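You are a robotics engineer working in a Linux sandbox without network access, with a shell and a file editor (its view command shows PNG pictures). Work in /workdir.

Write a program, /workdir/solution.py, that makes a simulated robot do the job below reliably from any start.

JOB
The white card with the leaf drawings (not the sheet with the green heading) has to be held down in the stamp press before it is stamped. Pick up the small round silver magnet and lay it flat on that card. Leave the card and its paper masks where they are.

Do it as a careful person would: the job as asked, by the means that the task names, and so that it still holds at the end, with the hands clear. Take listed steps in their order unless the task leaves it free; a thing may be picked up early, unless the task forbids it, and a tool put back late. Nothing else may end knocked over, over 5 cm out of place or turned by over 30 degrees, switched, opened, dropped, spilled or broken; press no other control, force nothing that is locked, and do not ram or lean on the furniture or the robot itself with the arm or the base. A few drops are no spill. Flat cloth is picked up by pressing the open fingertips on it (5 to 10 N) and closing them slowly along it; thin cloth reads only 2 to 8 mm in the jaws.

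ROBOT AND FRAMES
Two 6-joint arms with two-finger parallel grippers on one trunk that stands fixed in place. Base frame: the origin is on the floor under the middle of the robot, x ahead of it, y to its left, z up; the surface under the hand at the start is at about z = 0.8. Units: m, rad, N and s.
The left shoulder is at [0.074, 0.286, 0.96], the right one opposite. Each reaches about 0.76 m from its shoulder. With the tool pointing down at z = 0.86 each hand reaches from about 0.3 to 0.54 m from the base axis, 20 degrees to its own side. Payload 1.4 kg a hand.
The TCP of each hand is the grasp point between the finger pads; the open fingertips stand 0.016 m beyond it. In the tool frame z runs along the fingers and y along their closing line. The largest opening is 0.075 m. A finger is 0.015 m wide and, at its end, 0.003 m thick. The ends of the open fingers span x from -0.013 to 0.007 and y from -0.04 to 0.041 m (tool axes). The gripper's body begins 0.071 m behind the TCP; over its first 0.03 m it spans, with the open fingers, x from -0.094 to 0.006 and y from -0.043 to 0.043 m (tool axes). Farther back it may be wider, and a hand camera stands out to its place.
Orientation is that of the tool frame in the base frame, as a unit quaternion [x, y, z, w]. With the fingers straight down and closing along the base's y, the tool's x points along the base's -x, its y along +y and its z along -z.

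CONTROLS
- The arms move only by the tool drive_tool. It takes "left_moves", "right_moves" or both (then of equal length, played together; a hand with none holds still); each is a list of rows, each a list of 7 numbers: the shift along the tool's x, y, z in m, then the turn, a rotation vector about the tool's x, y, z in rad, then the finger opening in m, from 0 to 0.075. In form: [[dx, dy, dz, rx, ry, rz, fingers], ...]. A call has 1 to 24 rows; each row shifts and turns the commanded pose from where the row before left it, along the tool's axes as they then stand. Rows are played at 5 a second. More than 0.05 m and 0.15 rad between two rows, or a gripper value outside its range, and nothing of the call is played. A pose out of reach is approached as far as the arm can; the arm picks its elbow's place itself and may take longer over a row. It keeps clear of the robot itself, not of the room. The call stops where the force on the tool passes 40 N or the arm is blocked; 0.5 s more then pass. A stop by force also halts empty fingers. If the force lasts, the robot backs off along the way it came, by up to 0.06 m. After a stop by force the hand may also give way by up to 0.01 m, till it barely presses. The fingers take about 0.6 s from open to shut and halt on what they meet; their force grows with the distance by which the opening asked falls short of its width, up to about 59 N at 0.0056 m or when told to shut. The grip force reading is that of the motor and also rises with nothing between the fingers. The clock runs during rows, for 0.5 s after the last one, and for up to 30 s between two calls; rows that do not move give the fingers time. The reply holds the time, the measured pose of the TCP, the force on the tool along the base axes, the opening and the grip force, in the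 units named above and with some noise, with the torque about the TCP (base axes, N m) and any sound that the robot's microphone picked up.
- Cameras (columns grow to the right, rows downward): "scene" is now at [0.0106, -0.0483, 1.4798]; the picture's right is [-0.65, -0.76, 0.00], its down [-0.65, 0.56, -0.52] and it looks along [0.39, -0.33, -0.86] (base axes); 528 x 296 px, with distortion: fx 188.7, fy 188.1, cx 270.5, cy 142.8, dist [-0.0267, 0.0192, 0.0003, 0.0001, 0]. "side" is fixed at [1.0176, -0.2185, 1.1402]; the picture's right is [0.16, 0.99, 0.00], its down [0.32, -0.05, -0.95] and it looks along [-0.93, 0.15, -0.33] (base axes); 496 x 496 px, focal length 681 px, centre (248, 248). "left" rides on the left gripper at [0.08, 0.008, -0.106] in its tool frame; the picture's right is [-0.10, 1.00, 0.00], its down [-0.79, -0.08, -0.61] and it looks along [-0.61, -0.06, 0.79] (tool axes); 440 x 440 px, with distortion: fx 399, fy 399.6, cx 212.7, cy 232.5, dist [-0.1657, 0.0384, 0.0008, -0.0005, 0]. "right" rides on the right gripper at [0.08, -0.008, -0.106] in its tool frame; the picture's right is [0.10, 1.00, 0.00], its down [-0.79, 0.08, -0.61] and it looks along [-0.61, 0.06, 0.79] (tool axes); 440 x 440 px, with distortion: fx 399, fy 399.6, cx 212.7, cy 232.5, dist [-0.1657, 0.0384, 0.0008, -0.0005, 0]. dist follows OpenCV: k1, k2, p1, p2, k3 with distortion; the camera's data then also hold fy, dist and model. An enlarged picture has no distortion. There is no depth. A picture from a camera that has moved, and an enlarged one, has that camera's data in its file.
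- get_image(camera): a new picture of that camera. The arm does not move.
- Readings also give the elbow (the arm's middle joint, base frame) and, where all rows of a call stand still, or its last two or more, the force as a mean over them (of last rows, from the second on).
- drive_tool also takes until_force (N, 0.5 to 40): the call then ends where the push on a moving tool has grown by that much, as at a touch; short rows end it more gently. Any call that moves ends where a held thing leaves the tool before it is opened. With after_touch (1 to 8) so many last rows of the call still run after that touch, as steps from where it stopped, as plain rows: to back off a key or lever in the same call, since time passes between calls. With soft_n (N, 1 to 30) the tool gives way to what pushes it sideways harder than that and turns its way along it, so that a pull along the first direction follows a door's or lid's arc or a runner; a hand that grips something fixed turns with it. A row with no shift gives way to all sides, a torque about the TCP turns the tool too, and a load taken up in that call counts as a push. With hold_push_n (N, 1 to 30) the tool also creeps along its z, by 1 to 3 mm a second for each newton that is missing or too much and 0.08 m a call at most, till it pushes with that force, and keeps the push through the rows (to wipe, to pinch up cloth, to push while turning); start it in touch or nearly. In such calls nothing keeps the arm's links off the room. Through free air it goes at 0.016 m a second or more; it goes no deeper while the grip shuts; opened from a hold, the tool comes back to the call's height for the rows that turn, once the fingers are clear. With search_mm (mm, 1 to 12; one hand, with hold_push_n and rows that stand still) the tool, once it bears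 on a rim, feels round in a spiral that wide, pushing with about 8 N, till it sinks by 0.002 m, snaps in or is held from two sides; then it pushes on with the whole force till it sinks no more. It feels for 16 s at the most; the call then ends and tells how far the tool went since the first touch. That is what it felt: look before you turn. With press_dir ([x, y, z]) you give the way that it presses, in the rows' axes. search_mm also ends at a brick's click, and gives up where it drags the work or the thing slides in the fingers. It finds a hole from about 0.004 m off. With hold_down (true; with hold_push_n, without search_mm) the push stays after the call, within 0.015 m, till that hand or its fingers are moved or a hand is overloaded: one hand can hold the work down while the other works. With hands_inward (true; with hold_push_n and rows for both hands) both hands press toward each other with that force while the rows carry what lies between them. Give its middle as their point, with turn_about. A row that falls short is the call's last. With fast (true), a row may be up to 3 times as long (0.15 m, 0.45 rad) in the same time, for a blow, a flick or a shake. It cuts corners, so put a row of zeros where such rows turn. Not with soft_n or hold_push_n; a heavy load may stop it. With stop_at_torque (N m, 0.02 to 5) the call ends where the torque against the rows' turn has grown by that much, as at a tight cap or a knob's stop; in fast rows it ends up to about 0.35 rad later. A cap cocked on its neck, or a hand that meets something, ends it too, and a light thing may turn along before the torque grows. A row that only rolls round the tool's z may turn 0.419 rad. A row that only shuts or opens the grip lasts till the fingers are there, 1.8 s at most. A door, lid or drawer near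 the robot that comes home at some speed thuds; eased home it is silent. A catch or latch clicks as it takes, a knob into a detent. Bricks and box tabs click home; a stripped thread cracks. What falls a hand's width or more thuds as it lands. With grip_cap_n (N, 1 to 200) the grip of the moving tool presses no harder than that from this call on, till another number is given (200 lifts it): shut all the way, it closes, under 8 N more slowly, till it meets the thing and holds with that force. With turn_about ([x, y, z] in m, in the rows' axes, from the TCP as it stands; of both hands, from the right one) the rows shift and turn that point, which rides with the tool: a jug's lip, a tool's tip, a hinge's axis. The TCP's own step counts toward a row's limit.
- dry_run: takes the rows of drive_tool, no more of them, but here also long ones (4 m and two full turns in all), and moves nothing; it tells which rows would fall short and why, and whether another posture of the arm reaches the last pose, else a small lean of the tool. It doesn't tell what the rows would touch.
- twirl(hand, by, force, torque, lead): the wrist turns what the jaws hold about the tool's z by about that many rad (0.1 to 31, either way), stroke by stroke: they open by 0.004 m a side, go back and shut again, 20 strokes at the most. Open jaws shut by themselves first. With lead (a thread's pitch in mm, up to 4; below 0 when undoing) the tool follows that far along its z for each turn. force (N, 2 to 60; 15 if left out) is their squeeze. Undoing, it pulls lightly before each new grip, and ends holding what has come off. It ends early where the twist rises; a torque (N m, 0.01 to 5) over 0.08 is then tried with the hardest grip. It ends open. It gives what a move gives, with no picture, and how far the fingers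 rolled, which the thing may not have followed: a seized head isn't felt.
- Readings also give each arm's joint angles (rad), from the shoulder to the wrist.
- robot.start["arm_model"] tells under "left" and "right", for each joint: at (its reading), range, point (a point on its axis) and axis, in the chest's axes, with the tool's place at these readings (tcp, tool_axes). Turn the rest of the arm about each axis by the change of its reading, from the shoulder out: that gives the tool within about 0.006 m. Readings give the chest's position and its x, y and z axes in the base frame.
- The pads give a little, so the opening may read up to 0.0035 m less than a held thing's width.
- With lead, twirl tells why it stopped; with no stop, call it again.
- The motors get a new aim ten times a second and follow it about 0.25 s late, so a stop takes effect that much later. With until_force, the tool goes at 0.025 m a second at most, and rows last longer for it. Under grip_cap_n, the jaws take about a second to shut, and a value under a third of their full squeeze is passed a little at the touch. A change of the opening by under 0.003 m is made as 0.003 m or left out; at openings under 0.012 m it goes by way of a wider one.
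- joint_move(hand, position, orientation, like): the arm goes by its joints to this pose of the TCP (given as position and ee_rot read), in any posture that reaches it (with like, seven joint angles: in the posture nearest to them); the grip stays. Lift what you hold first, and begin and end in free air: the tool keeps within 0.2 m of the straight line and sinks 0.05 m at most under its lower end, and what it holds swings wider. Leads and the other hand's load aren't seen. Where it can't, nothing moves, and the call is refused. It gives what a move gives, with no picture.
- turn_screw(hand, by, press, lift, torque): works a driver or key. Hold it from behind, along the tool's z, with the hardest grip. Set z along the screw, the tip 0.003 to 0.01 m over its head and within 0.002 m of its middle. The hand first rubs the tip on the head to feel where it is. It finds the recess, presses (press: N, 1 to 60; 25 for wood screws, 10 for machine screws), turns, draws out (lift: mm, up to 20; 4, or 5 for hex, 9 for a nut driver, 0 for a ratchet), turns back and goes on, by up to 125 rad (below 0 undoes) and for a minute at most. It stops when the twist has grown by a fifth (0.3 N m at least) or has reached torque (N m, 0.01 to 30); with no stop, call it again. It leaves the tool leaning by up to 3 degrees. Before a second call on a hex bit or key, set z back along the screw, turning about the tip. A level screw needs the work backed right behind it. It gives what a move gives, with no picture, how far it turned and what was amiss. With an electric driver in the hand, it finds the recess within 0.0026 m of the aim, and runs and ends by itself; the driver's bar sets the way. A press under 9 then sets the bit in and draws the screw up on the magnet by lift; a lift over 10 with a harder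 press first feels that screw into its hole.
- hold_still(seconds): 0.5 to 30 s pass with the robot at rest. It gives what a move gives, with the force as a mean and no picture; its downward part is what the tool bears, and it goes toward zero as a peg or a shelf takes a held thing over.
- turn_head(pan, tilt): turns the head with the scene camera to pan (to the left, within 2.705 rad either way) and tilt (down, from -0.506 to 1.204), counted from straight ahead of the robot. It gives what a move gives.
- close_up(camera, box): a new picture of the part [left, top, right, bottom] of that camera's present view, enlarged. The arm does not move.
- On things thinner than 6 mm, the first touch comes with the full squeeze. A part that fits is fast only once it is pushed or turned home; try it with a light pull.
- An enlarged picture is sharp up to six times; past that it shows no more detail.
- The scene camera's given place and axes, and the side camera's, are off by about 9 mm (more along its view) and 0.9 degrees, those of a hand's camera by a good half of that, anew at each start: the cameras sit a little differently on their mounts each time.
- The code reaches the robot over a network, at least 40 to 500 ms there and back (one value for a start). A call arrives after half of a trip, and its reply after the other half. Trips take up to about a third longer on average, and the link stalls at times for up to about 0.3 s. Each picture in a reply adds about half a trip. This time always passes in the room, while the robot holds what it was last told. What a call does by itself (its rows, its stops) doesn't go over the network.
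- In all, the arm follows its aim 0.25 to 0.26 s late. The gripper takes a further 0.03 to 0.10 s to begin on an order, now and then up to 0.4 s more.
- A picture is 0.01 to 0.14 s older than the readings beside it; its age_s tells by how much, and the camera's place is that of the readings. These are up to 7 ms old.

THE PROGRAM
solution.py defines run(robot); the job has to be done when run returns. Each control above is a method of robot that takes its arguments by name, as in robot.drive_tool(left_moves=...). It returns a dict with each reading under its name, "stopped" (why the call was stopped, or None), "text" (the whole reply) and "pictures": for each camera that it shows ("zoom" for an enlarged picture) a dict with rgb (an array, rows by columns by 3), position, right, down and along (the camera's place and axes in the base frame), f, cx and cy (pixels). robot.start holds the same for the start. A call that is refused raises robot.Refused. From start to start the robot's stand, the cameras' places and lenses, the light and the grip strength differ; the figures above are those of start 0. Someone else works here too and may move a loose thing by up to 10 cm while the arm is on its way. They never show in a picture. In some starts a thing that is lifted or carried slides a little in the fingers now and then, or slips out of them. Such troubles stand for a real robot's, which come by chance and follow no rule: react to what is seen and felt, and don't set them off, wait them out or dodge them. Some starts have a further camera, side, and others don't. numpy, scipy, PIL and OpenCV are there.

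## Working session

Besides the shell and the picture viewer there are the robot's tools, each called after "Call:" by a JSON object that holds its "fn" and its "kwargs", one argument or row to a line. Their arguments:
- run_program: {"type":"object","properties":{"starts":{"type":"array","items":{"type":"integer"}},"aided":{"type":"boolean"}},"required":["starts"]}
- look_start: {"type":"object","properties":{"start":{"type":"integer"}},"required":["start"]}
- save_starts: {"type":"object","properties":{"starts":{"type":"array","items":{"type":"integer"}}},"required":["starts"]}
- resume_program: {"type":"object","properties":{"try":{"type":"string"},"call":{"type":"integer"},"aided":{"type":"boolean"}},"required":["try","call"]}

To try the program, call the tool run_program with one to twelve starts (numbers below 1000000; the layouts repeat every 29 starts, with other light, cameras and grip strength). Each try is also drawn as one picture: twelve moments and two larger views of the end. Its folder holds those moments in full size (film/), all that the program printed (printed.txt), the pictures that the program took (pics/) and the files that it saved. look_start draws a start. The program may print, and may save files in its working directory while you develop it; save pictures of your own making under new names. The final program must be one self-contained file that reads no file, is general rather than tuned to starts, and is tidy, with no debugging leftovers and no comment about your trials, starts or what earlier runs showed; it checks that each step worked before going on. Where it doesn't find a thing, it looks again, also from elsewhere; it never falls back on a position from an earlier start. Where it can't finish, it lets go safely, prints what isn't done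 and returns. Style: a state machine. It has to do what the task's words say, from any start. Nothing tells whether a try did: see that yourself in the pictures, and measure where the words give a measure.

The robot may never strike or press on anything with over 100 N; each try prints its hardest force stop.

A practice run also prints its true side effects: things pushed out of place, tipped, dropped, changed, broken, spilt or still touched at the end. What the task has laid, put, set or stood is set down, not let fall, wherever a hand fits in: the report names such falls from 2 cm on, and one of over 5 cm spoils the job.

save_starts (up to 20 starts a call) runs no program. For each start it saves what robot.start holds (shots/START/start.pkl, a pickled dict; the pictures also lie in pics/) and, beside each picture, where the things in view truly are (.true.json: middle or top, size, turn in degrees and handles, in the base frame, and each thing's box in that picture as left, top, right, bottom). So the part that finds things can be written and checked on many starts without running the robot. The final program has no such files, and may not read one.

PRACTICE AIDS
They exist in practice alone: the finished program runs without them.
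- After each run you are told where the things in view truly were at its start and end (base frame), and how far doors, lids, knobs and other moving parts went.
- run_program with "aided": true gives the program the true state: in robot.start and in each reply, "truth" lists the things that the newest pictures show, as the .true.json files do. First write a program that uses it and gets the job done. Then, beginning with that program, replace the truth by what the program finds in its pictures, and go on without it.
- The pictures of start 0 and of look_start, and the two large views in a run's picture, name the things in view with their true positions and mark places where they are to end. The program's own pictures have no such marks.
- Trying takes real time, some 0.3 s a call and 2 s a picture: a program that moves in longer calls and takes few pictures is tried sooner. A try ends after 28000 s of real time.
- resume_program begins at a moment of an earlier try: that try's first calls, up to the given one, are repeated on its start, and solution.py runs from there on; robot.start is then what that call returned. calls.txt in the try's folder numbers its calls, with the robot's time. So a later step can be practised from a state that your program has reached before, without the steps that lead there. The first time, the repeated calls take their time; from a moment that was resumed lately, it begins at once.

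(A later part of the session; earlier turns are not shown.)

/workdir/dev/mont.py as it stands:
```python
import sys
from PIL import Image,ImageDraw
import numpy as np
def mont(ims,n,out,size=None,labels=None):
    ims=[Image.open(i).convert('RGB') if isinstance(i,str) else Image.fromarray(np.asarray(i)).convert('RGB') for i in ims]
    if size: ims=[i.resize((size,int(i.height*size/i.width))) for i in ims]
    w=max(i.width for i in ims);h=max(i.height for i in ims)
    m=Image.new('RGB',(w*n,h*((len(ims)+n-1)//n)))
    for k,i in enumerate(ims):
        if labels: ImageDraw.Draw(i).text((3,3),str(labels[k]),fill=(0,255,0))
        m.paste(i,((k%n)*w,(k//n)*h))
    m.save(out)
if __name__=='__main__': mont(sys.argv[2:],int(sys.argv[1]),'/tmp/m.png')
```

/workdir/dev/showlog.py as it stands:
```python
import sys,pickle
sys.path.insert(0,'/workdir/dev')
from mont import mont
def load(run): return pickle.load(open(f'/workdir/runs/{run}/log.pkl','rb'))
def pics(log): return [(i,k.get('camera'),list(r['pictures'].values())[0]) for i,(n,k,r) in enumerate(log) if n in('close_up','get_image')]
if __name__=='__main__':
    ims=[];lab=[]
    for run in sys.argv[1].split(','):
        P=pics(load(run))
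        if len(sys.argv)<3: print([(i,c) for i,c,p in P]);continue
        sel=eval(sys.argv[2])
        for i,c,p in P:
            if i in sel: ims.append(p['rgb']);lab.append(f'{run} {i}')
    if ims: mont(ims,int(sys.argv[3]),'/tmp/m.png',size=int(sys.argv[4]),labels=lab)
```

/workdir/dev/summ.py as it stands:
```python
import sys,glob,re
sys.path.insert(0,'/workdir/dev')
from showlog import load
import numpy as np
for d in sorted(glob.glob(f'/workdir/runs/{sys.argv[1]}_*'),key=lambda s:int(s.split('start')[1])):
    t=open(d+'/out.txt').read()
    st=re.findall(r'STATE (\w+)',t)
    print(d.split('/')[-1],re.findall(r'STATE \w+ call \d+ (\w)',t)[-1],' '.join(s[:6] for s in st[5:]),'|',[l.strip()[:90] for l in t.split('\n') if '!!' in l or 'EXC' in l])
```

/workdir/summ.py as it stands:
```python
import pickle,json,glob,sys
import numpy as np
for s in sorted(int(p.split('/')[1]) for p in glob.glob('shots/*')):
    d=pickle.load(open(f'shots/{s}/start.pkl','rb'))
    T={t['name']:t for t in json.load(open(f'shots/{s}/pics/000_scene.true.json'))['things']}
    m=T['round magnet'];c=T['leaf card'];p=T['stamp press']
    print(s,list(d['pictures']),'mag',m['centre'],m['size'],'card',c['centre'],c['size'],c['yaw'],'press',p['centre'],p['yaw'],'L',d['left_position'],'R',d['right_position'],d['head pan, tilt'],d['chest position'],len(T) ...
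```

Call:
{"fn": "run_program", "kwargs": {
  "starts": [24,25,26,27,28,29,30,31,32,33,34,35],
  "aided": true
}}

```text
start 24: the program ran to its end; ended at 90 s after 53 calls; force stops 0; side effects: none; picture: runs/008_start24/film.png
truly, at the start (base frame, m): round magnet middle [0.55, 0.05, 0.803], turned -90.0 degrees; leaf card middle [0.43, -0.065, 0.809], turned -90.0 degrees; big acorn mask middle [0.376, -0.041, 0.808], turned -90.0 degrees; slim acorn mask middle [0.399, -0.052, 0.808], turned -90.0 degrees; round acorn mask middle [0.409, -0.071, 0.808], turned -90.0 degrees; beech leaf mask middle [0.429, -0.094, 0.809], turned -90.0 degrees; stamp press middle [0.43, -0.072, 0.808], turned -90.0 degrees; birch leaf mask middle [0.443, -0.055, 0.809], turned -90.0 degrees; maple leaf mask middle [0.474, -0.086, 0.809], turned -90.0 degrees; clear press lid middle [0.43, -0.232, 0.811], turned to 180.6 degrees (shut 0.0, open 180.0); rust card base middle [0.565, 0.325, 0.8], turned -93.0 degrees; bone folder middle [0.576, 0.412, 0.803], turned -2.0 degrees
truly, at the end (base frame, m): round magnet middle [0.415, -0.035, 0.81], turned -109.0 degrees; leaf card middle [0.43, -0.065, 0.809], turned -90.0 degrees; scrap dish middle [0.525, -0.415, 0.815], turned -90.0 degrees; clear press lid middle [0.43, -0.232, 0.811], turned to 180.6 degrees (shut 0.0, open 180.0); rust card base middle [0.565, 0.325, 0.8], turned -93.0 degrees; bone folder middle [0.576, 0.412, 0.803], turned -2.0 degrees; scoring board middle [0.58, 0.505, 0.805], turned -90.0 degrees; white card offcut middle [0.525, 0.625, 0.8], turned -111.0 degrees; bent tweezers middle [0.577, -0.267, 0.81], turned 7.0 degrees; tweezers leg middle [0.573, -0.261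, 0.807], turned to -0.0 degrees (shut 0.0, open 4.0); woodgrain stamp middle [0.62, -0.318, 0.804], turned -87.0 degrees; beech leaf mask middle [0.429, -0.094, 0.809], turned -90.0 degrees; brown card offcut middle [0.55, 0.665, 0.8], turned -76.0 degrees; round acorn mask middle [0.409, -0.071, 0.808], turned -90.0 degrees; stamp press middle [0.43, -0.072, 0.808], turned -90.0 degrees; maple leaf mask middle [0.474, -0.086, 0.809], turned -90.0 degrees
truly, parts that move: clear press lid turns from 0 (shut) to 180 (open) degrees: 180.6 at the start, 180.6 to 180.6 on the way, 180.6 at the end; tweezers leg turns from 0 (shut) to 4 (open) degrees: -0 at the start, -0 to -0 on the way, -0 at the end
The magnet lies flat on the leaf card.

start 25: the program ran to its end; ended at 85 s after 57 calls; force stops 0; side effects: none; picture: runs/008_start25/film.png
truly, at the start (base frame, m): round magnet middle [0.55, 0.05, 0.803], turned -90.0 degrees; leaf card middle [0.43, -0.065, 0.809], turned -90.0 degrees; big acorn mask middle [0.376, -0.041, 0.808], turned -90.0 degrees; round acorn mask middle [0.409, -0.071, 0.808], turned -90.0 degrees; slim acorn mask middle [0.399, -0.052, 0.808], turned -90.0 degrees; beech leaf mask middle [0.429, -0.094, 0.809], turned -90.0 degrees; stamp press middle [0.43, -0.072, 0.808], turned -90.0 degrees; birch leaf mask middle [0.443, -0.055, 0.809], turned -90.0 degrees; clear press lid middle [0.43, -0.232, 0.811], turned to 180.6 degrees (shut 0.0, open 180.0); maple leaf mask middle [0.474, -0.086, 0.809], turned -90.0 degrees; tweezers leg middle [0.573, -0.261, 0.807], turned to -0.0 degrees (shut 0.0, open 4.0); scrap dish middle [0.525, -0.415, 0.815], turned -90.0 degrees; woodgrain stamp middle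 [0.62, -0.318, 0.804], turned -87.0 degrees; rust card base middle [0.565, 0.325, 0.8], turned -93.0 degrees; black craft mat middle [0.713, -0.063, 0.801], turned -90.0 degrees
truly, at the end (base frame, m): round magnet middle [0.419, -0.032, 0.81], turned -106.0 degrees; leaf card middle [0.43, -0.065, 0.809], turned -90.0 degrees; clear press lid middle [0.43, -0.232, 0.811], turned to 180.6 degrees (shut 0.0, open 180.0); scrap dish middle [0.525, -0.415, 0.815], turned -90.0 degrees; rust card base middle [0.565, 0.325, 0.8], turned -93.0 degrees; bone folder middle [0.576, 0.412, 0.803], turned -2.0 degrees; scoring board middle [0.58, 0.505, 0.805], turned -90.0 degrees; bent tweezers middle [0.577, -0.267, 0.81], turned 7.0 degrees; white card offcut middle [0.525, 0.625, 0.8], turned -111.0 degrees; tweezers leg middle [0.573, -0.261, 0.807], turned to -0.0 degrees (shut 0.0, open 4.0); woodgrain stamp middle [0.62, -0.318, 0.804], turned -87.0 degrees; beech leaf mask middle [0.429, -0.094, 0.809], turned -90.0 degrees; brown card offcut middle [0.55, 0.665, 0.8], turned -76.0 degrees; round acorn mask middle [0.409, -0.071, 0.808], turned -90.0 degrees; stamp press middle [0.43, -0.072, 0.808], turned -90.0 degrees; maple leaf mask middle [0.474, -0.086, 0.809], turned -90.0 degrees
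truly, parts that move: clear press lid turns from 0 (shut) to 180 (open) degrees: 180.6 at the start, 180.6 to 180.6 on the way, 180.6 at the end; tweezers leg turns from 0 (shut) to 4 (open) degrees: -0 at the start, -0 to -0 on the way, -0 at the end
The magnet lies flat on the leaf card.

start 26: the program ran to its end; ended at 152 s after 115 calls; force stops 0; side effects: none; picture: runs/008_start26/film.png
truly, at the start (base frame, m): round magnet middle [0.55, 0.05, 0.803], turned -90.0 degrees; leaf card middle [0.43, -0.065, 0.809], turned -90.0 degrees; big acorn mask middle [0.376, -0.041, 0.808], turned -90.0 degrees; round acorn mask middle [0.409, -0.071, 0.808], turned -90.0 degrees; slim acorn mask middle [0.399, -0.052, 0.808], turned -90.0 degrees; beech leaf mask middle [0.429, -0.094, 0.809], turned -90.0 degrees; stamp press middle [0.43, -0.072, 0.808], turned -90.0 degrees; clear press lid middle [0.43, -0.232, 0.811], turned to 180.6 degrees (shut 0.0, open 180.0); birch leaf mask middle [0.443, -0.055, 0.809], turned -90.0 degrees; maple leaf mask middle [0.474, -0.086, 0.809], turned -90.0 degrees; rust card base middle [0.565, 0.325, 0.8], turned -93.0 degrees; scrap dish middle [0.525, -0.415, 0.815], turned -90.0 degrees; bone folder middle [0.576, 0.412, 0.803], turned -2.0 degrees
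truly, at the end (base frame, m): round magnet middle [0.375, -0.094, 0.809], turned -116.0 degrees; leaf card middle [0.426, -0.067, 0.808], turned -89.0 degrees; clear press lid middle [0.431, -0.238, 0.811], turned to 180.6 degrees (shut 0.0, open 180.0); scrap dish middle [0.525, -0.415, 0.815], turned -90.0 degrees; rust card base middle [0.565, 0.325, 0.8], turned -93.0 degrees; bone folder middle [0.576, 0.412, 0.803], turned -2.0 degrees; scoring board middle [0.58, 0.505, 0.805], turned -90.0 degrees; white card offcut middle [0.525, 0.625, 0.8], turned -111.0 degrees; bent tweezers middle [0.577, -0.267, 0.81], turned 7.0 degrees; tweezers leg middle [0.573, -0.261, 0.807], turned to -0.0 degrees (shut 0.0, open 4.0); woodgrain stamp middle [0.62, -0.318, 0.804], turned -87.0 degrees; beech leaf mask middle [0.426, -0.096, 0.809], turned -89.0 degrees; brown card offcut middle [0.55, 0.665, 0.8], turned -76.0 degrees; round acorn mask middle [0.405, -0.073, 0.808], turned -89.0 degrees; stamp press middle [0.429, -0.079, 0.808], turned -89.0 degrees; maple leaf mask middle [0.471, -0.086, 0.809], turned -89.0 degrees
truly, parts that move: clear press lid turns from 0 (shut) to 180 (open) degrees: 180.6 at the start, 180.6 to 180.6 on the way, 180.6 at the end; tweezers leg turns from 0 (shut) to 4 (open) degrees: -0 at the start, -0 to -0 on the way, -0 at the end
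The magnet lies flat on the leaf card.

start 27: the program ran to its end; ended at 82 s after 55 calls; force stops 0; side effects: none; picture: runs/008_start27/film.png
truly, at the start (base frame, m): round magnet middle [0.55, 0.05, 0.803], turned -90.0 degrees; leaf card middle [0.43, -0.065, 0.809], turned -90.0 degrees; big acorn mask middle [0.376, -0.041, 0.808], turned -90.0 degrees; round acorn mask middle [0.409, -0.071, 0.808], turned -90.0 degrees; slim acorn mask middle [0.399, -0.052, 0.808], turned -90.0 degrees; beech leaf mask middle [0.429, -0.094, 0.809], turned -90.0 degrees; stamp press middle [0.43, -0.072, 0.808], turned -90.0 degrees; clear press lid middle [0.43, -0.232, 0.811], turned to 180.6 degrees (shut 0.0, open 180.0); birch leaf mask middle [0.443, -0.055, 0.809], turned -90.0 degrees; maple leaf mask middle [0.474, -0.086, 0.809], turned -90.0 degrees; rust card base middle [0.565, 0.325, 0.8], turned -93.0 degrees; scrap dish middle [0.525, -0.415, 0.815], turned -90.0 degrees; woodgrain stamp middle [0.62, -0.318, 0.804], turned -87.0 degrees; bone folder middle [0.576, 0.412, 0.803], turned -2.0 degrees; black craft mat middle [0.713, -0.063, 0.801], turned -90.0 degrees
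truly, at the end (base frame, m): round magnet middle [0.4, -0.028, 0.809], turned -107.0 degrees; leaf card middle [0.43, -0.065, 0.809], turned -90.0 degrees; clear press lid middle [0.43, -0.232, 0.811], turned to 180.6 degrees (shut 0.0, open 180.0); scrap dish middle [0.525, -0.415, 0.815], turned -90.0 degrees; rust card base middle [0.565, 0.325, 0.8], turned -93.0 degrees; bone folder middle [0.576, 0.412, 0.803], turned -2.0 degrees; scoring board middle [0.58, 0.505, 0.805], turned -90.0 degrees; white card offcut middle [0.525, 0.625, 0.8], turned -111.0 degrees; bent tweezers middle [0.577, -0.267, 0.81], turned 7.0 degrees; tweezers leg middle [0.573, -0.261, 0.807], turned to -0.0 degrees (shut 0.0, open 4.0); woodgrain stamp middle [0.62, -0.318, 0.804], turned -87.0 degrees; beech leaf mask middle [0.429, -0.094, 0.809], turned -90.0 degrees; brown card offcut middle [0.55, 0.665, 0.8], turned -76.0 degrees; round acorn mask middle [0.409, -0.071, 0.808], turned -90.0 degrees; stamp press middle [0.43, -0.072, 0.808], turned -90.0 degrees; maple leaf mask middle [0.474, -0.085, 0.809], turned -90.0 degrees
truly, parts that move: clear press lid turns from 0 (shut) to 180 (open) degrees: 180.6 at the start, 180.6 to 180.6 on the way, 180.6 at the end; tweezers leg turns from 0 (shut) to 4 (open) degrees: -0 at the start, -0 to -0 on the way, -0 at the end
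The magnet lies flat on the leaf card.

start 28: the program ran to its end; ended at 180 s after 121 calls; force stops 0; side effects: none; picture: runs/008_start28/film.png
truly, at the start (base frame, m): round magnet middle [0.55, 0.05, 0.803], turned -90.0 degrees; leaf card middle [0.43, -0.065, 0.809], turned -90.0 degrees; big acorn mask middle [0.376, -0.041, 0.808], turned -90.0 degrees; slim acorn mask middle [0.399, -0.052, 0.808], turned -90.0 degrees; round acorn mask middle [0.409, -0.071, 0.808], turned -90.0 degrees; beech leaf mask middle [0.429, -0.094, 0.809], turned -90.0 degrees; stamp press middle [0.43, -0.072, 0.808], turned -90.0 degrees; birch leaf mask middle [0.443, -0.055, 0.809], turned -90.0 degrees; clear press lid middle [0.43, -0.232, 0.811], turned to 180.6 degrees (shut 0.0, open 180.0); maple leaf mask middle [0.474, -0.086, 0.809], turned -90.0 degrees; rust card base middle [0.565, 0.325, 0.8], turned -93.0 degrees; bone folder middle [0.576, 0.412, 0.803], turned -2.0 degrees
truly, at the end (base frame, m): round magnet middle [0.388, -0.101, 0.809], turned -115.0 degrees; leaf card middle [0.43, -0.064, 0.809], turned -90.0 degrees; clear press lid middle [0.43, -0.23, 0.811], turned to 180.6 degrees (shut 0.0, open 180.0); scrap dish middle [0.525, -0.415, 0.815], turned -90.0 degrees; rust card base middle [0.565, 0.325, 0.8], turned -93.0 degrees; bone folder middle [0.576, 0.412, 0.803], turned -2.0 degrees; scoring board middle [0.58, 0.505, 0.805], turned -90.0 degrees; bent tweezers middle [0.577, -0.268, 0.81], turned 7.0 degrees; white card offcut middle [0.525, 0.625, 0.8], turned -111.0 degrees; tweezers leg middle [0.573, -0.261, 0.807], turned to -0.0 degrees (shut 0.0, open 4.0); woodgrain stamp middle [0.62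, -0.318, 0.804], turned -87.0 degrees; beech leaf mask middle [0.429, -0.093, 0.809], turned -90.0 degrees; round acorn mask middle [0.408, -0.07, 0.808], turned -90.0 degrees; brown card offcut middle [0.55, 0.665, 0.8], turned -76.0 degrees; stamp press middle [0.429, -0.07, 0.808], turned -90.0 degrees; maple leaf mask middle [0.474, -0.084, 0.809], turned -90.0 degrees
truly, parts that move: clear press lid turns from 0 (shut) to 180 (open) degrees: 180.6 at the start, 180.6 to 180.6 on the way, 180.6 at the end; tweezers leg turns from 0 (shut) to 4 (open) degrees: -0 at the start, -0 to -0 on the way, -0 at the end
The magnet lies flat on the leaf card.

start 29: the program ran to its end; ended at 70 s after 51 calls; force stops 0; side effects: none; picture: runs/008_start29/film.png
truly, at the start (base frame, m): round magnet middle [0.55, -0.05, 0.803], turned -90.0 degrees; leaf card middle [0.43, -0.165, 0.809], turned -90.0 degrees; big acorn mask middle [0.376, -0.141, 0.808], turned -90.0 degrees; round acorn mask middle [0.409, -0.171, 0.808], turned -90.0 degrees; slim acorn mask middle [0.399, -0.152, 0.808], turned -90.0 degrees; beech leaf mask middle [0.429, -0.194, 0.809], turned -90.0 degrees; stamp press middle [0.43, -0.172, 0.808], turned -90.0 degrees; birch leaf mask middle [0.443, -0.155, 0.809], turned -90.0 degrees; clear press lid middle [0.43, -0.332, 0.811], turned to 180.6 degrees (shut 0.0, open 180.0); maple leaf mask middle [0.474, -0.186, 0.809], turned -90.0 degrees; rust card base middle [0.565, 0.225, 0.8], turned -93.0 degrees; scrap dish middle [0.525, -0.515, 0.815], turned -90.0 degrees; woodgrain stamp middle [0.62, -0.418, 0.804], turned -87.0 degrees; bone folder middle [0.576, 0.312, 0.803], turned -2.0 degrees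; black craft mat middle [0.713, -0.163, 0.801], turned -90.0 degrees
truly, at the end (base frame, m): round magnet middle [0.414, -0.133, 0.81], turned -93.0 degrees; leaf card middle [0.431, -0.164, 0.809], turned -90.0 degrees; clear press lid middle [0.429, -0.331, 0.811], turned to 180.6 degrees (shut 0.0, open 180.0); scrap dish middle [0.525, -0.515, 0.815], turned -90.0 degrees; white card offcut middle [0.525, 0.525, 0.8], turned -111.0 degrees; beech leaf mask middle [0.43, -0.193, 0.809], turned -90.0 degrees; round acorn mask middle [0.41, -0.17, 0.808], turned -90.0 degrees; bent tweezers middle [0.577, -0.368, 0.81], turned 7.0 degrees; tweezers leg middle [0.573, -0.361, 0.808], turned to -0.0 degrees (shut 0.0, open 4.0); slim acorn mask middle [0.4, -0.151, 0.808], turned -90.0 degrees; stamp press middle [0.431, -0.172, 0.808], turned -91.0 degrees; big acorn mask middle [0.377, -0.139, 0.808], turned -90.0 degrees; scoring board middle [0.58, 0.405, 0.805], turned -90.0 degrees; maple leaf mask middle [0.475, -0.185, 0.809], turned -90.0 degrees; brown card offcut middle [0.55, 0.565, 0.8], turned -76.0 degrees; birch leaf mask middle [0.444, -0.154, 0.809], turned -90.0 degrees
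truly, parts that move: clear press lid turns from 0 (shut) to 180 (open) degrees: 180.6 at the start, 180.6 to 180.6 on the way, 180.6 at the end; embossing folder flap turns from 0 (shut) to 108 (open) degrees: -0 at the start, -0 to -0 on the way, -0 at the end; tweezers leg turns from 0 (shut) to 4 (open) degrees: -0 at the start, -0 to -0 on the way, -0 at the end
The magnet lies flat on the leaf card.

start 30: the program ran to its end; ended at 172 s after 114 calls; force stops 0; side effects: none; picture: runs/008_start30/film.png
truly, at the start (base frame, m): round magnet middle [0.55, 0.1, 0.803], turned -90.0 degrees; leaf card middle [0.43, -0.015, 0.809], turned -90.0 degrees; clear press lid middle [0.43, -0.182, 0.811], turned to 180.6 degrees (shut 0.0, open 180.0); round acorn mask middle [0.409, -0.021, 0.808], turned -90.0 degrees; beech leaf mask middle [0.429, -0.044, 0.809], turned -90.0 degrees; big acorn mask middle [0.376, 0.009, 0.808], turned -90.0 degrees; slim acorn mask middle [0.399, -0.002, 0.808], turned -90.0 degrees; stamp press middle [0.43, -0.022, 0.808], turned -90.0 degrees; birch leaf mask middle [0.443, -0.005, 0.809], turned -90.0 degrees; maple leaf mask middle [0.474, -0.036, 0.809], turned -90.0 degrees; bent tweezers middle [0.577, -0.217, 0.81], turned 7.0 degrees; tweezers leg middle [0.573, -0.211, 0.807], turned to -0.0 degrees (shut 0.0, open 4.0); scrap dish middle [0.525, -0.365, 0.815], turned -90.0 degrees; rust card base middle [0.565, 0.375, 0.8], turned -93.0 degrees; woodgrain stamp middle [0.62, -0.268, 0.804], turned -87.0 degrees
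truly, at the end (base frame, m): round magnet middle [0.386, -0.058, 0.809], turned -115.0 degrees; leaf card middle [0.431, -0.018, 0.809], turned -91.0 degrees; scrap dish middle [0.525, -0.365, 0.815], turned -90.0 degrees; clear press lid middle [0.431, -0.182, 0.811], turned to 180.6 degrees (shut 0.0, open 180.0); rust card base middle [0.565, 0.375, 0.8], turned -93.0 degrees; bone folder middle [0.576, 0.462, 0.803], turned -2.0 degrees; scoring board middle [0.58, 0.555, 0.805], turned -90.0 degrees; bent tweezers middle [0.577, -0.217, 0.81], turned 7.0 degrees; white card offcut middle [0.525, 0.675, 0.8], turned -111.0 degrees; tweezers leg middle [0.573, -0.211, 0.807], turned to -0.0 degrees (shut 0.0, open 4.0); woodgrain stamp middle [0.62, -0.268, 0.804], turned -87.0 degrees; brown card offcut middle [0.55, 0.715, 0.8], turned -76.0 degrees; beech leaf mask middle [0.429, -0.047, 0.809], turned -91.0 degrees; big acorn mask middle [0.377, 0.008, 0.808], turned -91.0 degrees; round acorn mask middle [0.409, -0.023, 0.808], turned -91.0 degrees; maple leaf mask middle [0.474, -0.04, 0.809], turned -91.0 degrees
truly, parts that move: clear press lid turns from 0 (shut) to 180 (open) degrees: 180.6 at the start, 180.6 to 180.6 on the way, 180.6 at the end; tweezers leg turns from 0 (shut) to 4 (open) degrees: -0 at the start, -0 to -0 on the way, -0 at the end
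The magnet lies flat on the leaf card.

start 31: the program ran to its end; ended at 82 s after 55 calls; force stops 0; side effects: none; picture: runs/008_start31/film.png
truly, at the start (base frame, m): round magnet middle [0.55, 0.05, 0.803], turned -90.0 degrees; leaf card middle [0.43, -0.065, 0.809], turned -90.0 degrees; big acorn mask middle [0.376, -0.041, 0.808], turned -90.0 degrees; round acorn mask middle [0.409, -0.071, 0.808], turned -90.0 degrees; slim acorn mask middle [0.399, -0.052, 0.808], turned -90.0 degrees; beech leaf mask middle [0.429, -0.094, 0.809], turned -90.0 degrees; clear press lid middle [0.43, -0.232, 0.811], turned to 180.6 degrees (shut 0.0, open 180.0); stamp press middle [0.43, -0.072, 0.808], turned -90.0 degrees; birch leaf mask middle [0.443, -0.055, 0.809], turned -90.0 degrees; maple leaf mask middle [0.474, -0.086, 0.809], turned -90.0 degrees; rust card base middle [0.565, 0.325, 0.8], turned -93.0 degrees; scrap dish middle [0.525, -0.415, 0.815], turned -90.0 degrees; bone folder middle [0.576, 0.412, 0.803], turned -2.0 degrees
truly, at the end (base frame, m): round magnet middle [0.414, -0.031, 0.81], turned -107.0 degrees; leaf card middle [0.431, -0.065, 0.809], turned -90.0 degrees; scrap dish middle [0.525, -0.415, 0.815], turned -90.0 degrees; clear press lid middle [0.43, -0.231, 0.811], turned to 180.6 degrees (shut 0.0, open 180.0); rust card base middle [0.565, 0.325, 0.8], turned -93.0 degrees; bone folder middle [0.576, 0.412, 0.803], turned -2.0 degrees; scoring board middle [0.58, 0.505, 0.805], turned -90.0 degrees; white card offcut middle [0.525, 0.625, 0.8], turned -111.0 degrees; bent tweezers middle [0.577, -0.268, 0.81], turned 7.0 degrees; tweezers leg middle [0.573, -0.261, 0.807], turned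 to -0.0 degrees (shut 0.0, open 4.0); woodgrain stamp middle [0.62, -0.318, 0.804], turned -87.0 degrees; brown card offcut middle [0.55, 0.665, 0.8], turned -76.0 degrees; beech leaf mask middle [0.43, -0.094, 0.809], turned -90.0 degrees; round acorn mask middle [0.409, -0.071, 0.808], turned -90.0 degrees; stamp press middle [0.43, -0.072, 0.808], turned -90.0 degrees; maple leaf mask middle [0.474, -0.085, 0.809], turned -90.0 degrees
truly, parts that move: clear press lid turns from 0 (shut) to 180 (open) degrees: 180.6 at the start, 180.6 to 180.6 on the way, 180.6 at the end; tweezers leg turns from 0 (shut) to 4 (open) degrees: -0 at the start, -0 to -0 on the way, -0 at the end
The magnet lies flat on the leaf card.

start 32: the program ran to its end; ended at 119 s after 73 calls; force stops 0; side effects: none; picture: runs/008_start32/film.png
truly, at the start (base frame, m): round magnet middle [0.55, -0.05, 0.803], turned -90.0 degrees; leaf card middle [0.43, -0.165, 0.809], turned -90.0 degrees; round acorn mask middle [0.409, -0.171, 0.808], turned -90.0 degrees; big acorn mask middle [0.376, -0.141, 0.808], turned -90.0 degrees; slim acorn mask middle [0.399, -0.152, 0.808], turned -90.0 degrees; beech leaf mask middle [0.429, -0.194, 0.809], turned -90.0 degrees; stamp press middle [0.43, -0.172, 0.808], turned -90.0 degrees; birch leaf mask middle [0.443, -0.155, 0.809], turned -90.0 degrees; maple leaf mask middle [0.474, -0.186, 0.809], turned -90.0 degrees; clear press lid middle [0.43, -0.332, 0.811], turned to 180.6 degrees (shut 0.0, open 180.0); rust card base middle [0.565, 0.225, 0.8], turned -93.0 degrees; small acorn mask middle [0.662, -0.183, 0.802], turned -115.0 degrees; scrap dish middle [0.525, -0.515, 0.815], turned -90.0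 degrees; black craft mat middle [0.713, -0.163, 0.801], turned -90.0 degrees
truly, at the end (base frame, m): round magnet middle [0.412, -0.135, 0.81], turned -90.0 degrees; leaf card middle [0.431, -0.165, 0.809], turned -90.0 degrees; clear press lid middle [0.43, -0.332, 0.811], turned to 180.6 degrees (shut 0.0, open 180.0); beech leaf mask middle [0.43, -0.194, 0.809], turned -90.0 degrees; scrap dish middle [0.525, -0.515, 0.815], turned -90.0 degrees; round acorn mask middle [0.409, -0.171, 0.808], turned -90.0 degrees; white card offcut middle [0.525, 0.525, 0.8], turned -111.0 degrees; slim acorn mask middle [0.4, -0.152, 0.808], turned -90.0 degrees; big acorn mask middle [0.376, -0.141, 0.808], turned -90.0 degrees; stamp press middle [0.431, -0.173, 0.808], turned -90.0 degrees; bent tweezers middle [0.577, -0.367, 0.81], turned 7.0 degrees; maple leaf mask middle [0.475, -0.186, 0.809], turned -90.0 degrees; tweezers leg middle [0.573, -0.361, 0.808], turned to -0.0 degrees (shut 0.0, open 4.0); birch leaf mask middle [0.443, -0.156, 0.809], turned -90.0 degrees; scoring board middle [0.58, 0.405, 0.805], turned -90.0 degrees; brown card offcut middle [0.55, 0.565, 0.8], turned -76.0 degrees
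truly, parts that move: clear press lid turns from 0 (shut) to 180 (open) degrees: 180.6 at the start, 180.6 to 180.6 on the way, 180.6 at the end; embossing folder flap turns from 0 (shut) to 108 (open) degrees: -0 at the start, -0 to -0 on the way, -0 at the end; embosser platform slides from 0 (shut) to 220 (open) mm: 0 at the start, 0 to 0 on the way, 0 at the end; embosser crank turns from 0 (shut) to 1445 (open) degrees: 0 at the start, 0 to 0 on the way, 0 at the end; tweezers leg turns from 0 (shut) to 4 (open) degrees: -0 at the start, -0 to -0 on the way, -0 at the end
The magnet lies flat on the leaf card.

start 33: the program ran to its end; ended at 97 s after 56 calls; force stops 0; side effects: none; picture: runs/008_start33/film.png
truly, at the start (base frame, m): round magnet middle [0.55, 0.1, 0.803], turned -90.0 degrees; leaf card middle [0.43, -0.015, 0.809], turned -90.0 degrees; clear press lid middle [0.43, -0.182, 0.811], turned to 180.6 degrees (shut 0.0, open 180.0); round acorn mask middle [0.409, -0.021, 0.808], turned -90.0 degrees; beech leaf mask middle [0.429, -0.044, 0.809], turned -90.0 degrees; big acorn mask middle [0.376, 0.009, 0.808], turned -90.0 degrees; slim acorn mask middle [0.399, -0.002, 0.808], turned -90.0 degrees; stamp press middle [0.43, -0.022, 0.808], turned -90.0 degrees; birch leaf mask middle [0.443, -0.005, 0.809], turned -90.0 degrees; maple leaf mask middle [0.474, -0.036, 0.809], turned -90.0 degrees; bent tweezers middle [0.577, -0.217, 0.81], turned 7.0 degrees; tweezers leg middle [0.573, -0.211, 0.807], turned to -0.0 degrees (shut 0.0, open 4.0); scrap dish middle [0.525, -0.365, 0.815], turned -90.0 degrees; rust card base middle [0.565, 0.375, 0.8], turned -93.0 degrees; small acorn mask middle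 [0.662, -0.033, 0.802], turned -115.0 degrees; black craft mat middle [0.713, -0.013, 0.801], turned -90.0 degrees
truly, at the end (base frame, m): round magnet middle [0.4, 0.019, 0.809], turned -116.0 degrees; leaf card middle [0.43, -0.015, 0.809], turned -90.0 degrees; scrap dish middle [0.525, -0.365, 0.815], turned -90.0 degrees; clear press lid middle [0.43, -0.182, 0.811], turned to 180.6 degrees (shut 0.0, open 180.0); rust card base middle [0.565, 0.375, 0.8], turned -93.0 degrees; bone folder middle [0.576, 0.462, 0.803], turned -2.0 degrees; scoring board middle [0.58, 0.555, 0.805], turned -90.0 degrees; bent tweezers middle [0.577, -0.217, 0.81], turned 7.0 degrees; white card offcut middle [0.525, 0.675, 0.8], turned -111.0 degrees; woodgrain stamp middle [0.62, -0.268, 0.804], turned -87.0 degrees; beech leaf mask middle [0.43, -0.044, 0.809], turned -90.0 degrees; round acorn mask middle [0.409, -0.021, 0.808], turned -90.0 degrees; big acorn mask middle [0.376, 0.009, 0.808], turned -90.0 degrees; maple leaf mask middle [0.474, -0.036, 0.809], turned -90.0 degrees; stamp press middle [0.43, -0.022, 0.808], turned -90.0 degrees; slim acorn mask middle [0.399, -0.002, 0.808], turned -90.0 degrees
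truly, parts that move: clear press lid turns from 0 (shut) to 180 (open) degrees: 180.6 at the start, 180.6 to 180.6 on the way, 180.6 at the end; tweezers leg turns from 0 (shut) to 4 (open) degrees: -0 at the start, -0 to -0 on the way, -0 at the end
The magnet lies flat on the leaf card.

start 34: the program ran to its end; ended at 179 s after 114 calls; force stops 0; side effects: none; picture: runs/008_start34/film.png
truly, at the start (base frame, m): round magnet middle [0.55, 0.05, 0.803], turned -90.0 degrees; leaf card middle [0.43, -0.065, 0.809], turned -90.0 degrees; big acorn mask middle [0.376, -0.041, 0.808], turned -90.0 degrees; round acorn mask middle [0.409, -0.071, 0.808], turned -90.0 degrees; slim acorn mask middle [0.399, -0.052, 0.808], turned -90.0 degrees; beech leaf mask middle [0.429, -0.094, 0.809], turned -90.0 degrees; stamp press middle [0.43, -0.072, 0.808], turned -90.0 degrees; clear press lid middle [0.43, -0.232, 0.811], turned to 180.6 degrees (shut 0.0, open 180.0); birch leaf mask middle [0.443, -0.055, 0.809], turned -90.0 degrees; maple leaf mask middle [0.474, -0.086, 0.809], turned -90.0 degrees; rust card base middle [0.565, 0.325, 0.8], turned -93.0 degrees; scrap dish middle [0.525, -0.415, 0.815], turned -90.0 degrees; bone folder middle [0.576, 0.412, 0.803], turned -2.0 degrees; black craft mat middle [0.713, -0.063, 0.801], turned -90.0 degrees
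truly, at the end (base frame, m): round magnet middle [0.423, -0.035, 0.81], turned 109.0 degrees; leaf card middle [0.43, -0.065, 0.809], turned -90.0 degrees; clear press lid middle [0.43, -0.232, 0.811], turned to 180.6 degrees (shut 0.0, open 180.0); scrap dish middle [0.525, -0.415, 0.815], turned -90.0 degrees; rust card base middle [0.565, 0.325, 0.8], turned -93.0 degrees; bone folder middle [0.576, 0.412, 0.803], turned -2.0 degrees; scoring board middle [0.58, 0.505, 0.805], turned -90.0 degrees; white card offcut middle [0.525, 0.625, 0.8], turned -111.0 degrees; bent tweezers middle [0.577, -0.267, 0.81], turned 7.0 degrees; tweezers leg middle [0.573, -0.261, 0.807], turned to -0.0 degrees (shut 0.0, open 4.0); woodgrain stamp middle [0.62, -0.318, 0.804], turned -87.0 degrees; beech leaf mask middle [0.429, -0.094, 0.809], turned -90.0 degrees; brown card offcut middle [0.55, 0.665, 0.8], turned -76.0 degrees; round acorn mask middle [0.409, -0.071, 0.808], turned -90.0 degrees; stamp press middle [0.43, -0.073, 0.808], turned -90.0 degrees; maple leaf mask middle [0.474, -0.086, 0.809], turned -90.0 degrees
truly, parts that move: clear press lid turns from 0 (shut) to 180 (open) degrees: 180.6 at the start, 180.6 to 180.6 on the way, 180.6 at the end; tweezers leg turns from 0 (shut) to 4 (open) degrees: -0 at the start, -0 to -0 on the way, -0 at the end
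The magnet lies flat on the leaf card.

start 35: the program ran to its end; ended at 221 s after 176 calls; force stops 0; side effects: none; picture: runs/008_start35/film.png
truly, at the start (base frame, m): round magnet middle [0.55, -0.05, 0.803], turned -90.0 degrees; leaf card middle [0.43, -0.165, 0.809], turned -90.0 degrees; round acorn mask middle [0.409, -0.171, 0.808], turned -90.0 degrees; big acorn mask middle [0.376, -0.141, 0.808], turned -90.0 degrees; slim acorn mask middle [0.399, -0.152, 0.808], turned -90.0 degrees; beech leaf mask middle [0.429, -0.194, 0.809], turned -90.0 degrees; stamp press middle [0.43, -0.172, 0.808], turned -90.0 degrees; clear press lid middle [0.43, -0.332, 0.811], turned to 180.6 degrees (shut 0.0, open 180.0); birch leaf mask middle [0.443, -0.155, 0.809], turned -90.0 degrees; maple leaf mask middle [0.474, -0.186, 0.809], turned -90.0 degrees; white card offcut middle [0.525, 0.525, 0.8], turned -111.0 degrees; scoring board middle [0.58, 0.405, 0.805], turned -90.0 degrees; brown card offcut middle [0.55, 0.565, 0.8], turned -76.0 degrees; bone folder middle [0.576, 0.312, 0.803], turned -2.0 degrees; rust card base middle [0.565, 0.225, 0.8], turned -93.0 degrees; scrap dish middle [0.525, -0.515, 0.815], turned -90.0 degrees
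truly, at the end (base frame, m): round magnet middle [0.423, -0.167, 0.81], turned -104.0 degrees; leaf card middle [0.434, -0.166, 0.809], turned -91.0 degrees; clear press lid middle [0.431, -0.332, 0.811], turned to 180.6 degrees (shut 0.0, open 180.0); scrap dish middle [0.525, -0.515, 0.815], turned -90.0 degrees; white card offcut middle [0.525, 0.525, 0.8], turned -111.0 degrees; beech leaf mask middle [0.433, -0.195, 0.809], turned -91.0 degrees; round acorn mask middle [0.412, -0.171, 0.808], turned -91.0 degrees; bent tweezers middle [0.577, -0.368, 0.81], turned 7.0 degrees; slim acorn mask middle [0.403, -0.152, 0.808], turned -91.0 degrees; stamp press middle [0.433, -0.173, 0.808], turned -91.0 degrees; big acorn mask middle [0.38, -0.141, 0.808], turned -91.0 degrees; tweezers leg middle [0.573, -0.361, 0.807], turned to -0.0 degrees (shut 0.0, open 4.0); scoring board middle [0.58, 0.405, 0.805], turned -90.0 degrees; maple leaf mask middle [0.478, -0.187, 0.809], turned -91.0 degrees; brown card offcut middle [0.55, 0.565, 0.8], turned -76.0 degrees; birch leaf mask middle [0.447, -0.156, 0.809], turned -91.0 degrees
truly, parts that move: clear press lid turns from 0 (shut) to 180 (open) degrees: 180.6 at the start, 180.6 to 180.6 on the way, 180.6 at the end; tweezers leg turns from 0 (shut) to 4 (open) degrees: -0 at the start, -0 to -0 on the way, -0 at the end
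Not done: the magnet does not lie on the card.
```

```bash
cd /workdir && python dev/summ.py 008
```

```text
008_start24 l approa descen stradd grasp carry set_do releas inspec finish | []
008_start25 l approa descen stradd grasp carry set_do releas inspec finish | []
008_start26 r approa descen stradd grasp carry set_do recove clear_ seek_c seek_m choose calibr approa descen stradd stradd grasp carry set_do releas inspec finish | ['!! 46 stopped in row 4 (left hand): the held thing left the tool; the commanded pose is no', "EXC Halted('stopped in row 4 (left hand): the held thing left the tool; the commanded pose"]
008_start27 l approa descen stradd grasp carry set_do releas inspec finish | []
008_start28 r approa descen stradd grasp carry set_do recove clear_ seek_c seek_m choose calibr approa descen stradd stradd grasp carry set_do releas inspec finish | ['!! 49 stopped in row 3 (left hand): the held thing left the tool; the commanded pose is no', "EXC Halted('stopped in row 3 (left hand): the held thing left the tool; the commanded pose"]
008_start29 r approa descen stradd grasp carry set_do releas inspec finish | []
008_start30 r approa descen stradd grasp carry set_do recove carry recove clear_ seek_c seek_m choose calibr approa descen stradd stradd grasp carry set_do releas inspec finish | ['!! 44 stopped in row 4 (left hand): the held thing left the tool; the commanded pose is no', "EXC Halted('stopped in row 4 (left hand): the held thing left the tool; the commanded pose"]
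008_start31 l approa descen stradd grasp carry set_do releas inspec finish | []
008_start32 r approa descen stradd stradd grasp carry set_do releas inspec finish | []
008_start33 l approa descen stradd grasp carry set_do releas inspec finish | []
008_start34 l approa descen stradd grasp carry recove clear_ seek_c seek_m choose approa descen approa clear_ seek_c seek_m choose approa descen stradd stradd grasp carry set_do releas inspec finish | ['!! 35 stopped in row 13 (left hand): the held thing left the tool; the commanded pose is n', "EXC Halted('stopped in row 13 (left hand): the held thing left the tool; the commanded pos"]
008_start35 r approa descen stradd grasp carry set_do recove clear_ seek_c seek_m choose approa descen stradd stradd grasp carry recove clear_ seek_c seek_m choose approa descen stradd stradd grasp recove clear_ seek_c seek_m choose approa descen stradd finish | ['!! 46 stopped in row 4 (right hand): the held thing left the tool; the commanded pose is n', "EXC Halted('stopped in row 4 (right hand): the held thing left the tool; the commanded pos", '!! 96 stopped in row 8 (right hand): the held thing left the tool; the commanded pose is n', "EXC Halted('stopped in row 8 (right hand): the held thing left the tool; the commanded pos", '!! 143 stopped in row 9 (right hand): the held thing left the tool; the commanded pose is ', "EXC Halted('stopped in row 9 (right hand): the held thing left the tool; the commanded pos"]
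```

```bash
cd /workdir && cat > dev/slip.py <<'E'
import sys;sys.path.insert(0,'/workdir/dev')
from showlog import load
import numpy as np
from scipy.spatial.transform import Rotation as R
back=int(sys.argv[1])
for run in sys.argv[2:]:
    log=load(run);print(run)
    for j,(n,k,r) in enumerate(log):
        if r.get('stopped'):
            for i in range(j-back,j+3):
                n,k,r=log[i]
                if n!='drive_tool': continue
                s='left' if 'left_moves' in k else 'right'
                tip=np.array(r[s+'_position'])+R.from_quat(r[s+'_ee_rot']).apply([.003,0,.0155])
                T={t['name']:t for t in r.get('truth',[])}
                f=lambda n:((np.array(T[n]['centre'])*1000).round().astype(int).tolist(),T[n]['tilt']) if n in T else None
                print(' *' if i==j else '  ',i,r['t'],(tip*1000).round().astype(int).tolist(),round(r[s+'_finger_gap']*1000,1),r[s+'_grasp_force'],'mag',f('round magnet'),'press',f('stamp press'))
            print()
E
python dev/slip.py 3 008_start26 008_start28 008_start30 008_start34 008_start35; python - <<'E'
import sys;sys.path.insert(0,'/workdir/dev')
from showlog import load
print(load('008_start26')[46][2]['text'][:300]); print(load('008_start34')[35][2].keys())
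E
```

```text
008_start26
   43 56.8 [418, -31, 818] 17.5 9.5 mag ([420, -32, 817], 1) press ([430, -72, 808], 1)
   44 58.0 [418, -31, 816] 17.5 9.5 mag ([419, -31, 816], 1) press ([430, -72, 808], 1)
   45 59.4 [418, -30, 813] 17.5 9.7 mag ([418, -31, 812], 1) press ([430, -72, 808], 1)
 * 46 61.3 [418, -29, 813] 0.0 20.1 mag ([420, -35, 810], 1) press ([431, -73, 808], 1)
   47 63.2 [419, -30, 819] 0.0 20.0 mag ([420, -35, 810], 1) press ([431, -73, 808], 1)
   48 64.8 [423, -34, 833] 0.0 20.4 mag ([420, -35, 810], 1) press ([431, -73, 808], 1)

008_start28
   46 68.7 [415, -48, 830] 17.5 14.5 mag ([416, -31, 817], 1) press ([430, -72, 808], 1)
   47 70.2 [414, -48, 826] 17.5 14.1 mag ([415, -30, 814], 1) press ([430, -72, 808], 1)
   48 71.7 [413, -47, 824] 17.5 14.3 mag ([415, -30, 812], 1) press ([430, -72, 808], 1)
 * 49 73.7 [413, -47, 824] 0.0 41.5 mag ([415, -29, 810], 1) press ([430, -72, 808], 1)
   50 75.6 [415, -48, 832] 0.0 41.8 mag ([415, -29, 810], 1) press ([430, -72, 808], 1)
   51 77.1 [416, -50, 838] 0.0 41.6 mag ([415, -29, 810], 1) press ([430, -72, 808], 1)

008_start30
   41 61.0 [418, 10, 823] 17.8 8.9 mag ([420, 18, 816], 1) press ([430, -22, 808], 1)
   42 62.6 [418, 10, 822] 17.8 8.1 mag ([419, 18, 816], 1) press ([430, -22, 808], 1)
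   43 64.1 [418, 10, 821] 17.8 8.3 mag ([419, 18, 815], 1) press ([430, -22, 808], 1)
 * 44 65.7 [416, 11, 817] 11.8 0.0 mag ([421, 19, 810], 1) press ([431, -23, 808], 1)
   45 67.6 [420, 9, 827] 0.0 0.1 mag ([421, 19, 810], 1) press ([431, -23, 808], 1)
   46 69.2 [421, 8, 834] 0.0 0.0 mag ([421, 19, 810], 1) press ([431, -23, 808], 1)

008_start34
   32 45.9 [552, 44, 808] 17.7 10.9 mag ([552, 51, 803], 0) press ([430, -72, 808], 1)
   33 48.9 [554, 43, 822] 17.7 10.4 mag ([554, 50, 815], 1) press ([430, -72, 808], 1)
   34 50.7 [558, 41, 840] 17.7 11.6 mag ([558, 48, 834], 4) press ([430, -72, 808], 1)
 * 35 54.8 [449, -12, 842] 0.0 41.1 mag ([470, 38, 801], 180) press ([430, -72, 808], 1)
   36 58.6 [282, 418, 892] 65.0 0.1 mag ([470, 38, 801], 180) press ([430, -72, 808], 1)
   37 59.9 [278, -418, 894] 65.0 0.1 mag ([470, 38, 801], 180) press ([430, -72, 808], 1)

008_start35
   43 55.7 [418, -131, 818] 17.5 13.5 mag ([418, -134, 817], 1) press ([430, -172, 808], 1)
   44 57.0 [415, -132, 813] 17.5 13.3 mag ([416, -135, 812], 1) press ([430, -172, 808], 1)
   45 58.4 [416, -131, 812] 17.5 13.8 mag ([416, -134, 811], 1) press ([430, -172, 808], 1)
 * 46 60.2 [416, -133, 811] 0.0 46.0 mag ([426, -132, 810], 1) press ([433, -171, 808], 1)
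   47 62.2 [421, -131, 827] 0.0 45.6 mag ([426, -132, 810], 1) press ([433, -171, 808], 1)
   48 63.6 [423, -129, 833] 0.0 45.1 mag ([426, -132, 810], 1) press ([433, -171, 808], 1)

   93 117.4 [430, -128, 811] 17.6 12.2 mag ([426, -132, 810], 1) press ([434, -170, 808], 1)
   94 120.0 [435, -126, 833] 17.6 12.5 mag ([432, -129, 831], 4) press ([434, -170, 808], 1)
   95 121.1 [436, -125, 837] 17.6 12.3 mag ([433, -128, 835], 4) press ([434, -170, 808], 1)
 * 96 123.3 [412, -184, 841] 0.0 43.2 mag ([416, -173, 810], 3) press ([434, -170, 808], 1)
   97 124.5 [279, 421, 893] 65.0 0.1 mag ([416, -173, 810], 3) press ([434, -170, 808], 1)
   98 127.4 [278, -417, 891] 65.5 0.0 mag ([416, -173, 810], 3) press ([434, -170, 808], 1)

   140 174.5 [418, -170, 810] 34.6 0.0 mag ([416, -173, 810], 3) press ([434, -170, 808], 1)
   142 177.7 [419, -167, 810] 17.8 11.4 mag ([417, -170, 810], 3) press ([434, -172, 808], 1)
 * 143 180.5 [426, -167, 834] 0.0 34.2 mag ([423, -167, 810], 2) press ([433, -173, 808], 1)
   144 181.7 [426, -166, 834] 0.0 34.3 mag ([423, -167, 810], 2) press ([433, -173, 808], 1)
   145 182.9 [426, -167, 835] 0.0 33.6 mag ([423, -167, 810], 2) press ([433, -173, 808], 1)

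t: 61.3
left_position: [0.4154, -0.0263, 0.8283]
left_ee_rot: [0.35, 0.912, -0.094, 0.192]
left_wrist_force: [3.4, -3.0, 0.7]
left_mean force: [-3.16, 3.37, 2.73]
left_torque: [0.05, 0.04, -0.04]
left_finger_gap: 0.0
left_grasp_force: 20.1
left_joint angles: [0.73, 0.698, 0.0, 1.506, 0.506, 1.532, 0
dict_keys(['stopped', 'text', 't', 'left_position', 'left_ee_rot', 'left_wrist_force', 'left_torque', 'left_finger_gap', 'left_grasp_force', 'left_joint angles', 'left_elbow', 'right_position', 'right_ee_rot', 'right_wrist_force', 'right_torque', 'right_finger_gap', 'right_grasp_force', 'right_joint angles', 'right_elbow', "left joints allow a turn about the tool's z of", 'chest position', 'chest axes', 'head pan, tilt', 'stopped in row 13 (left hand)', 'truth', 'pictures'])
```

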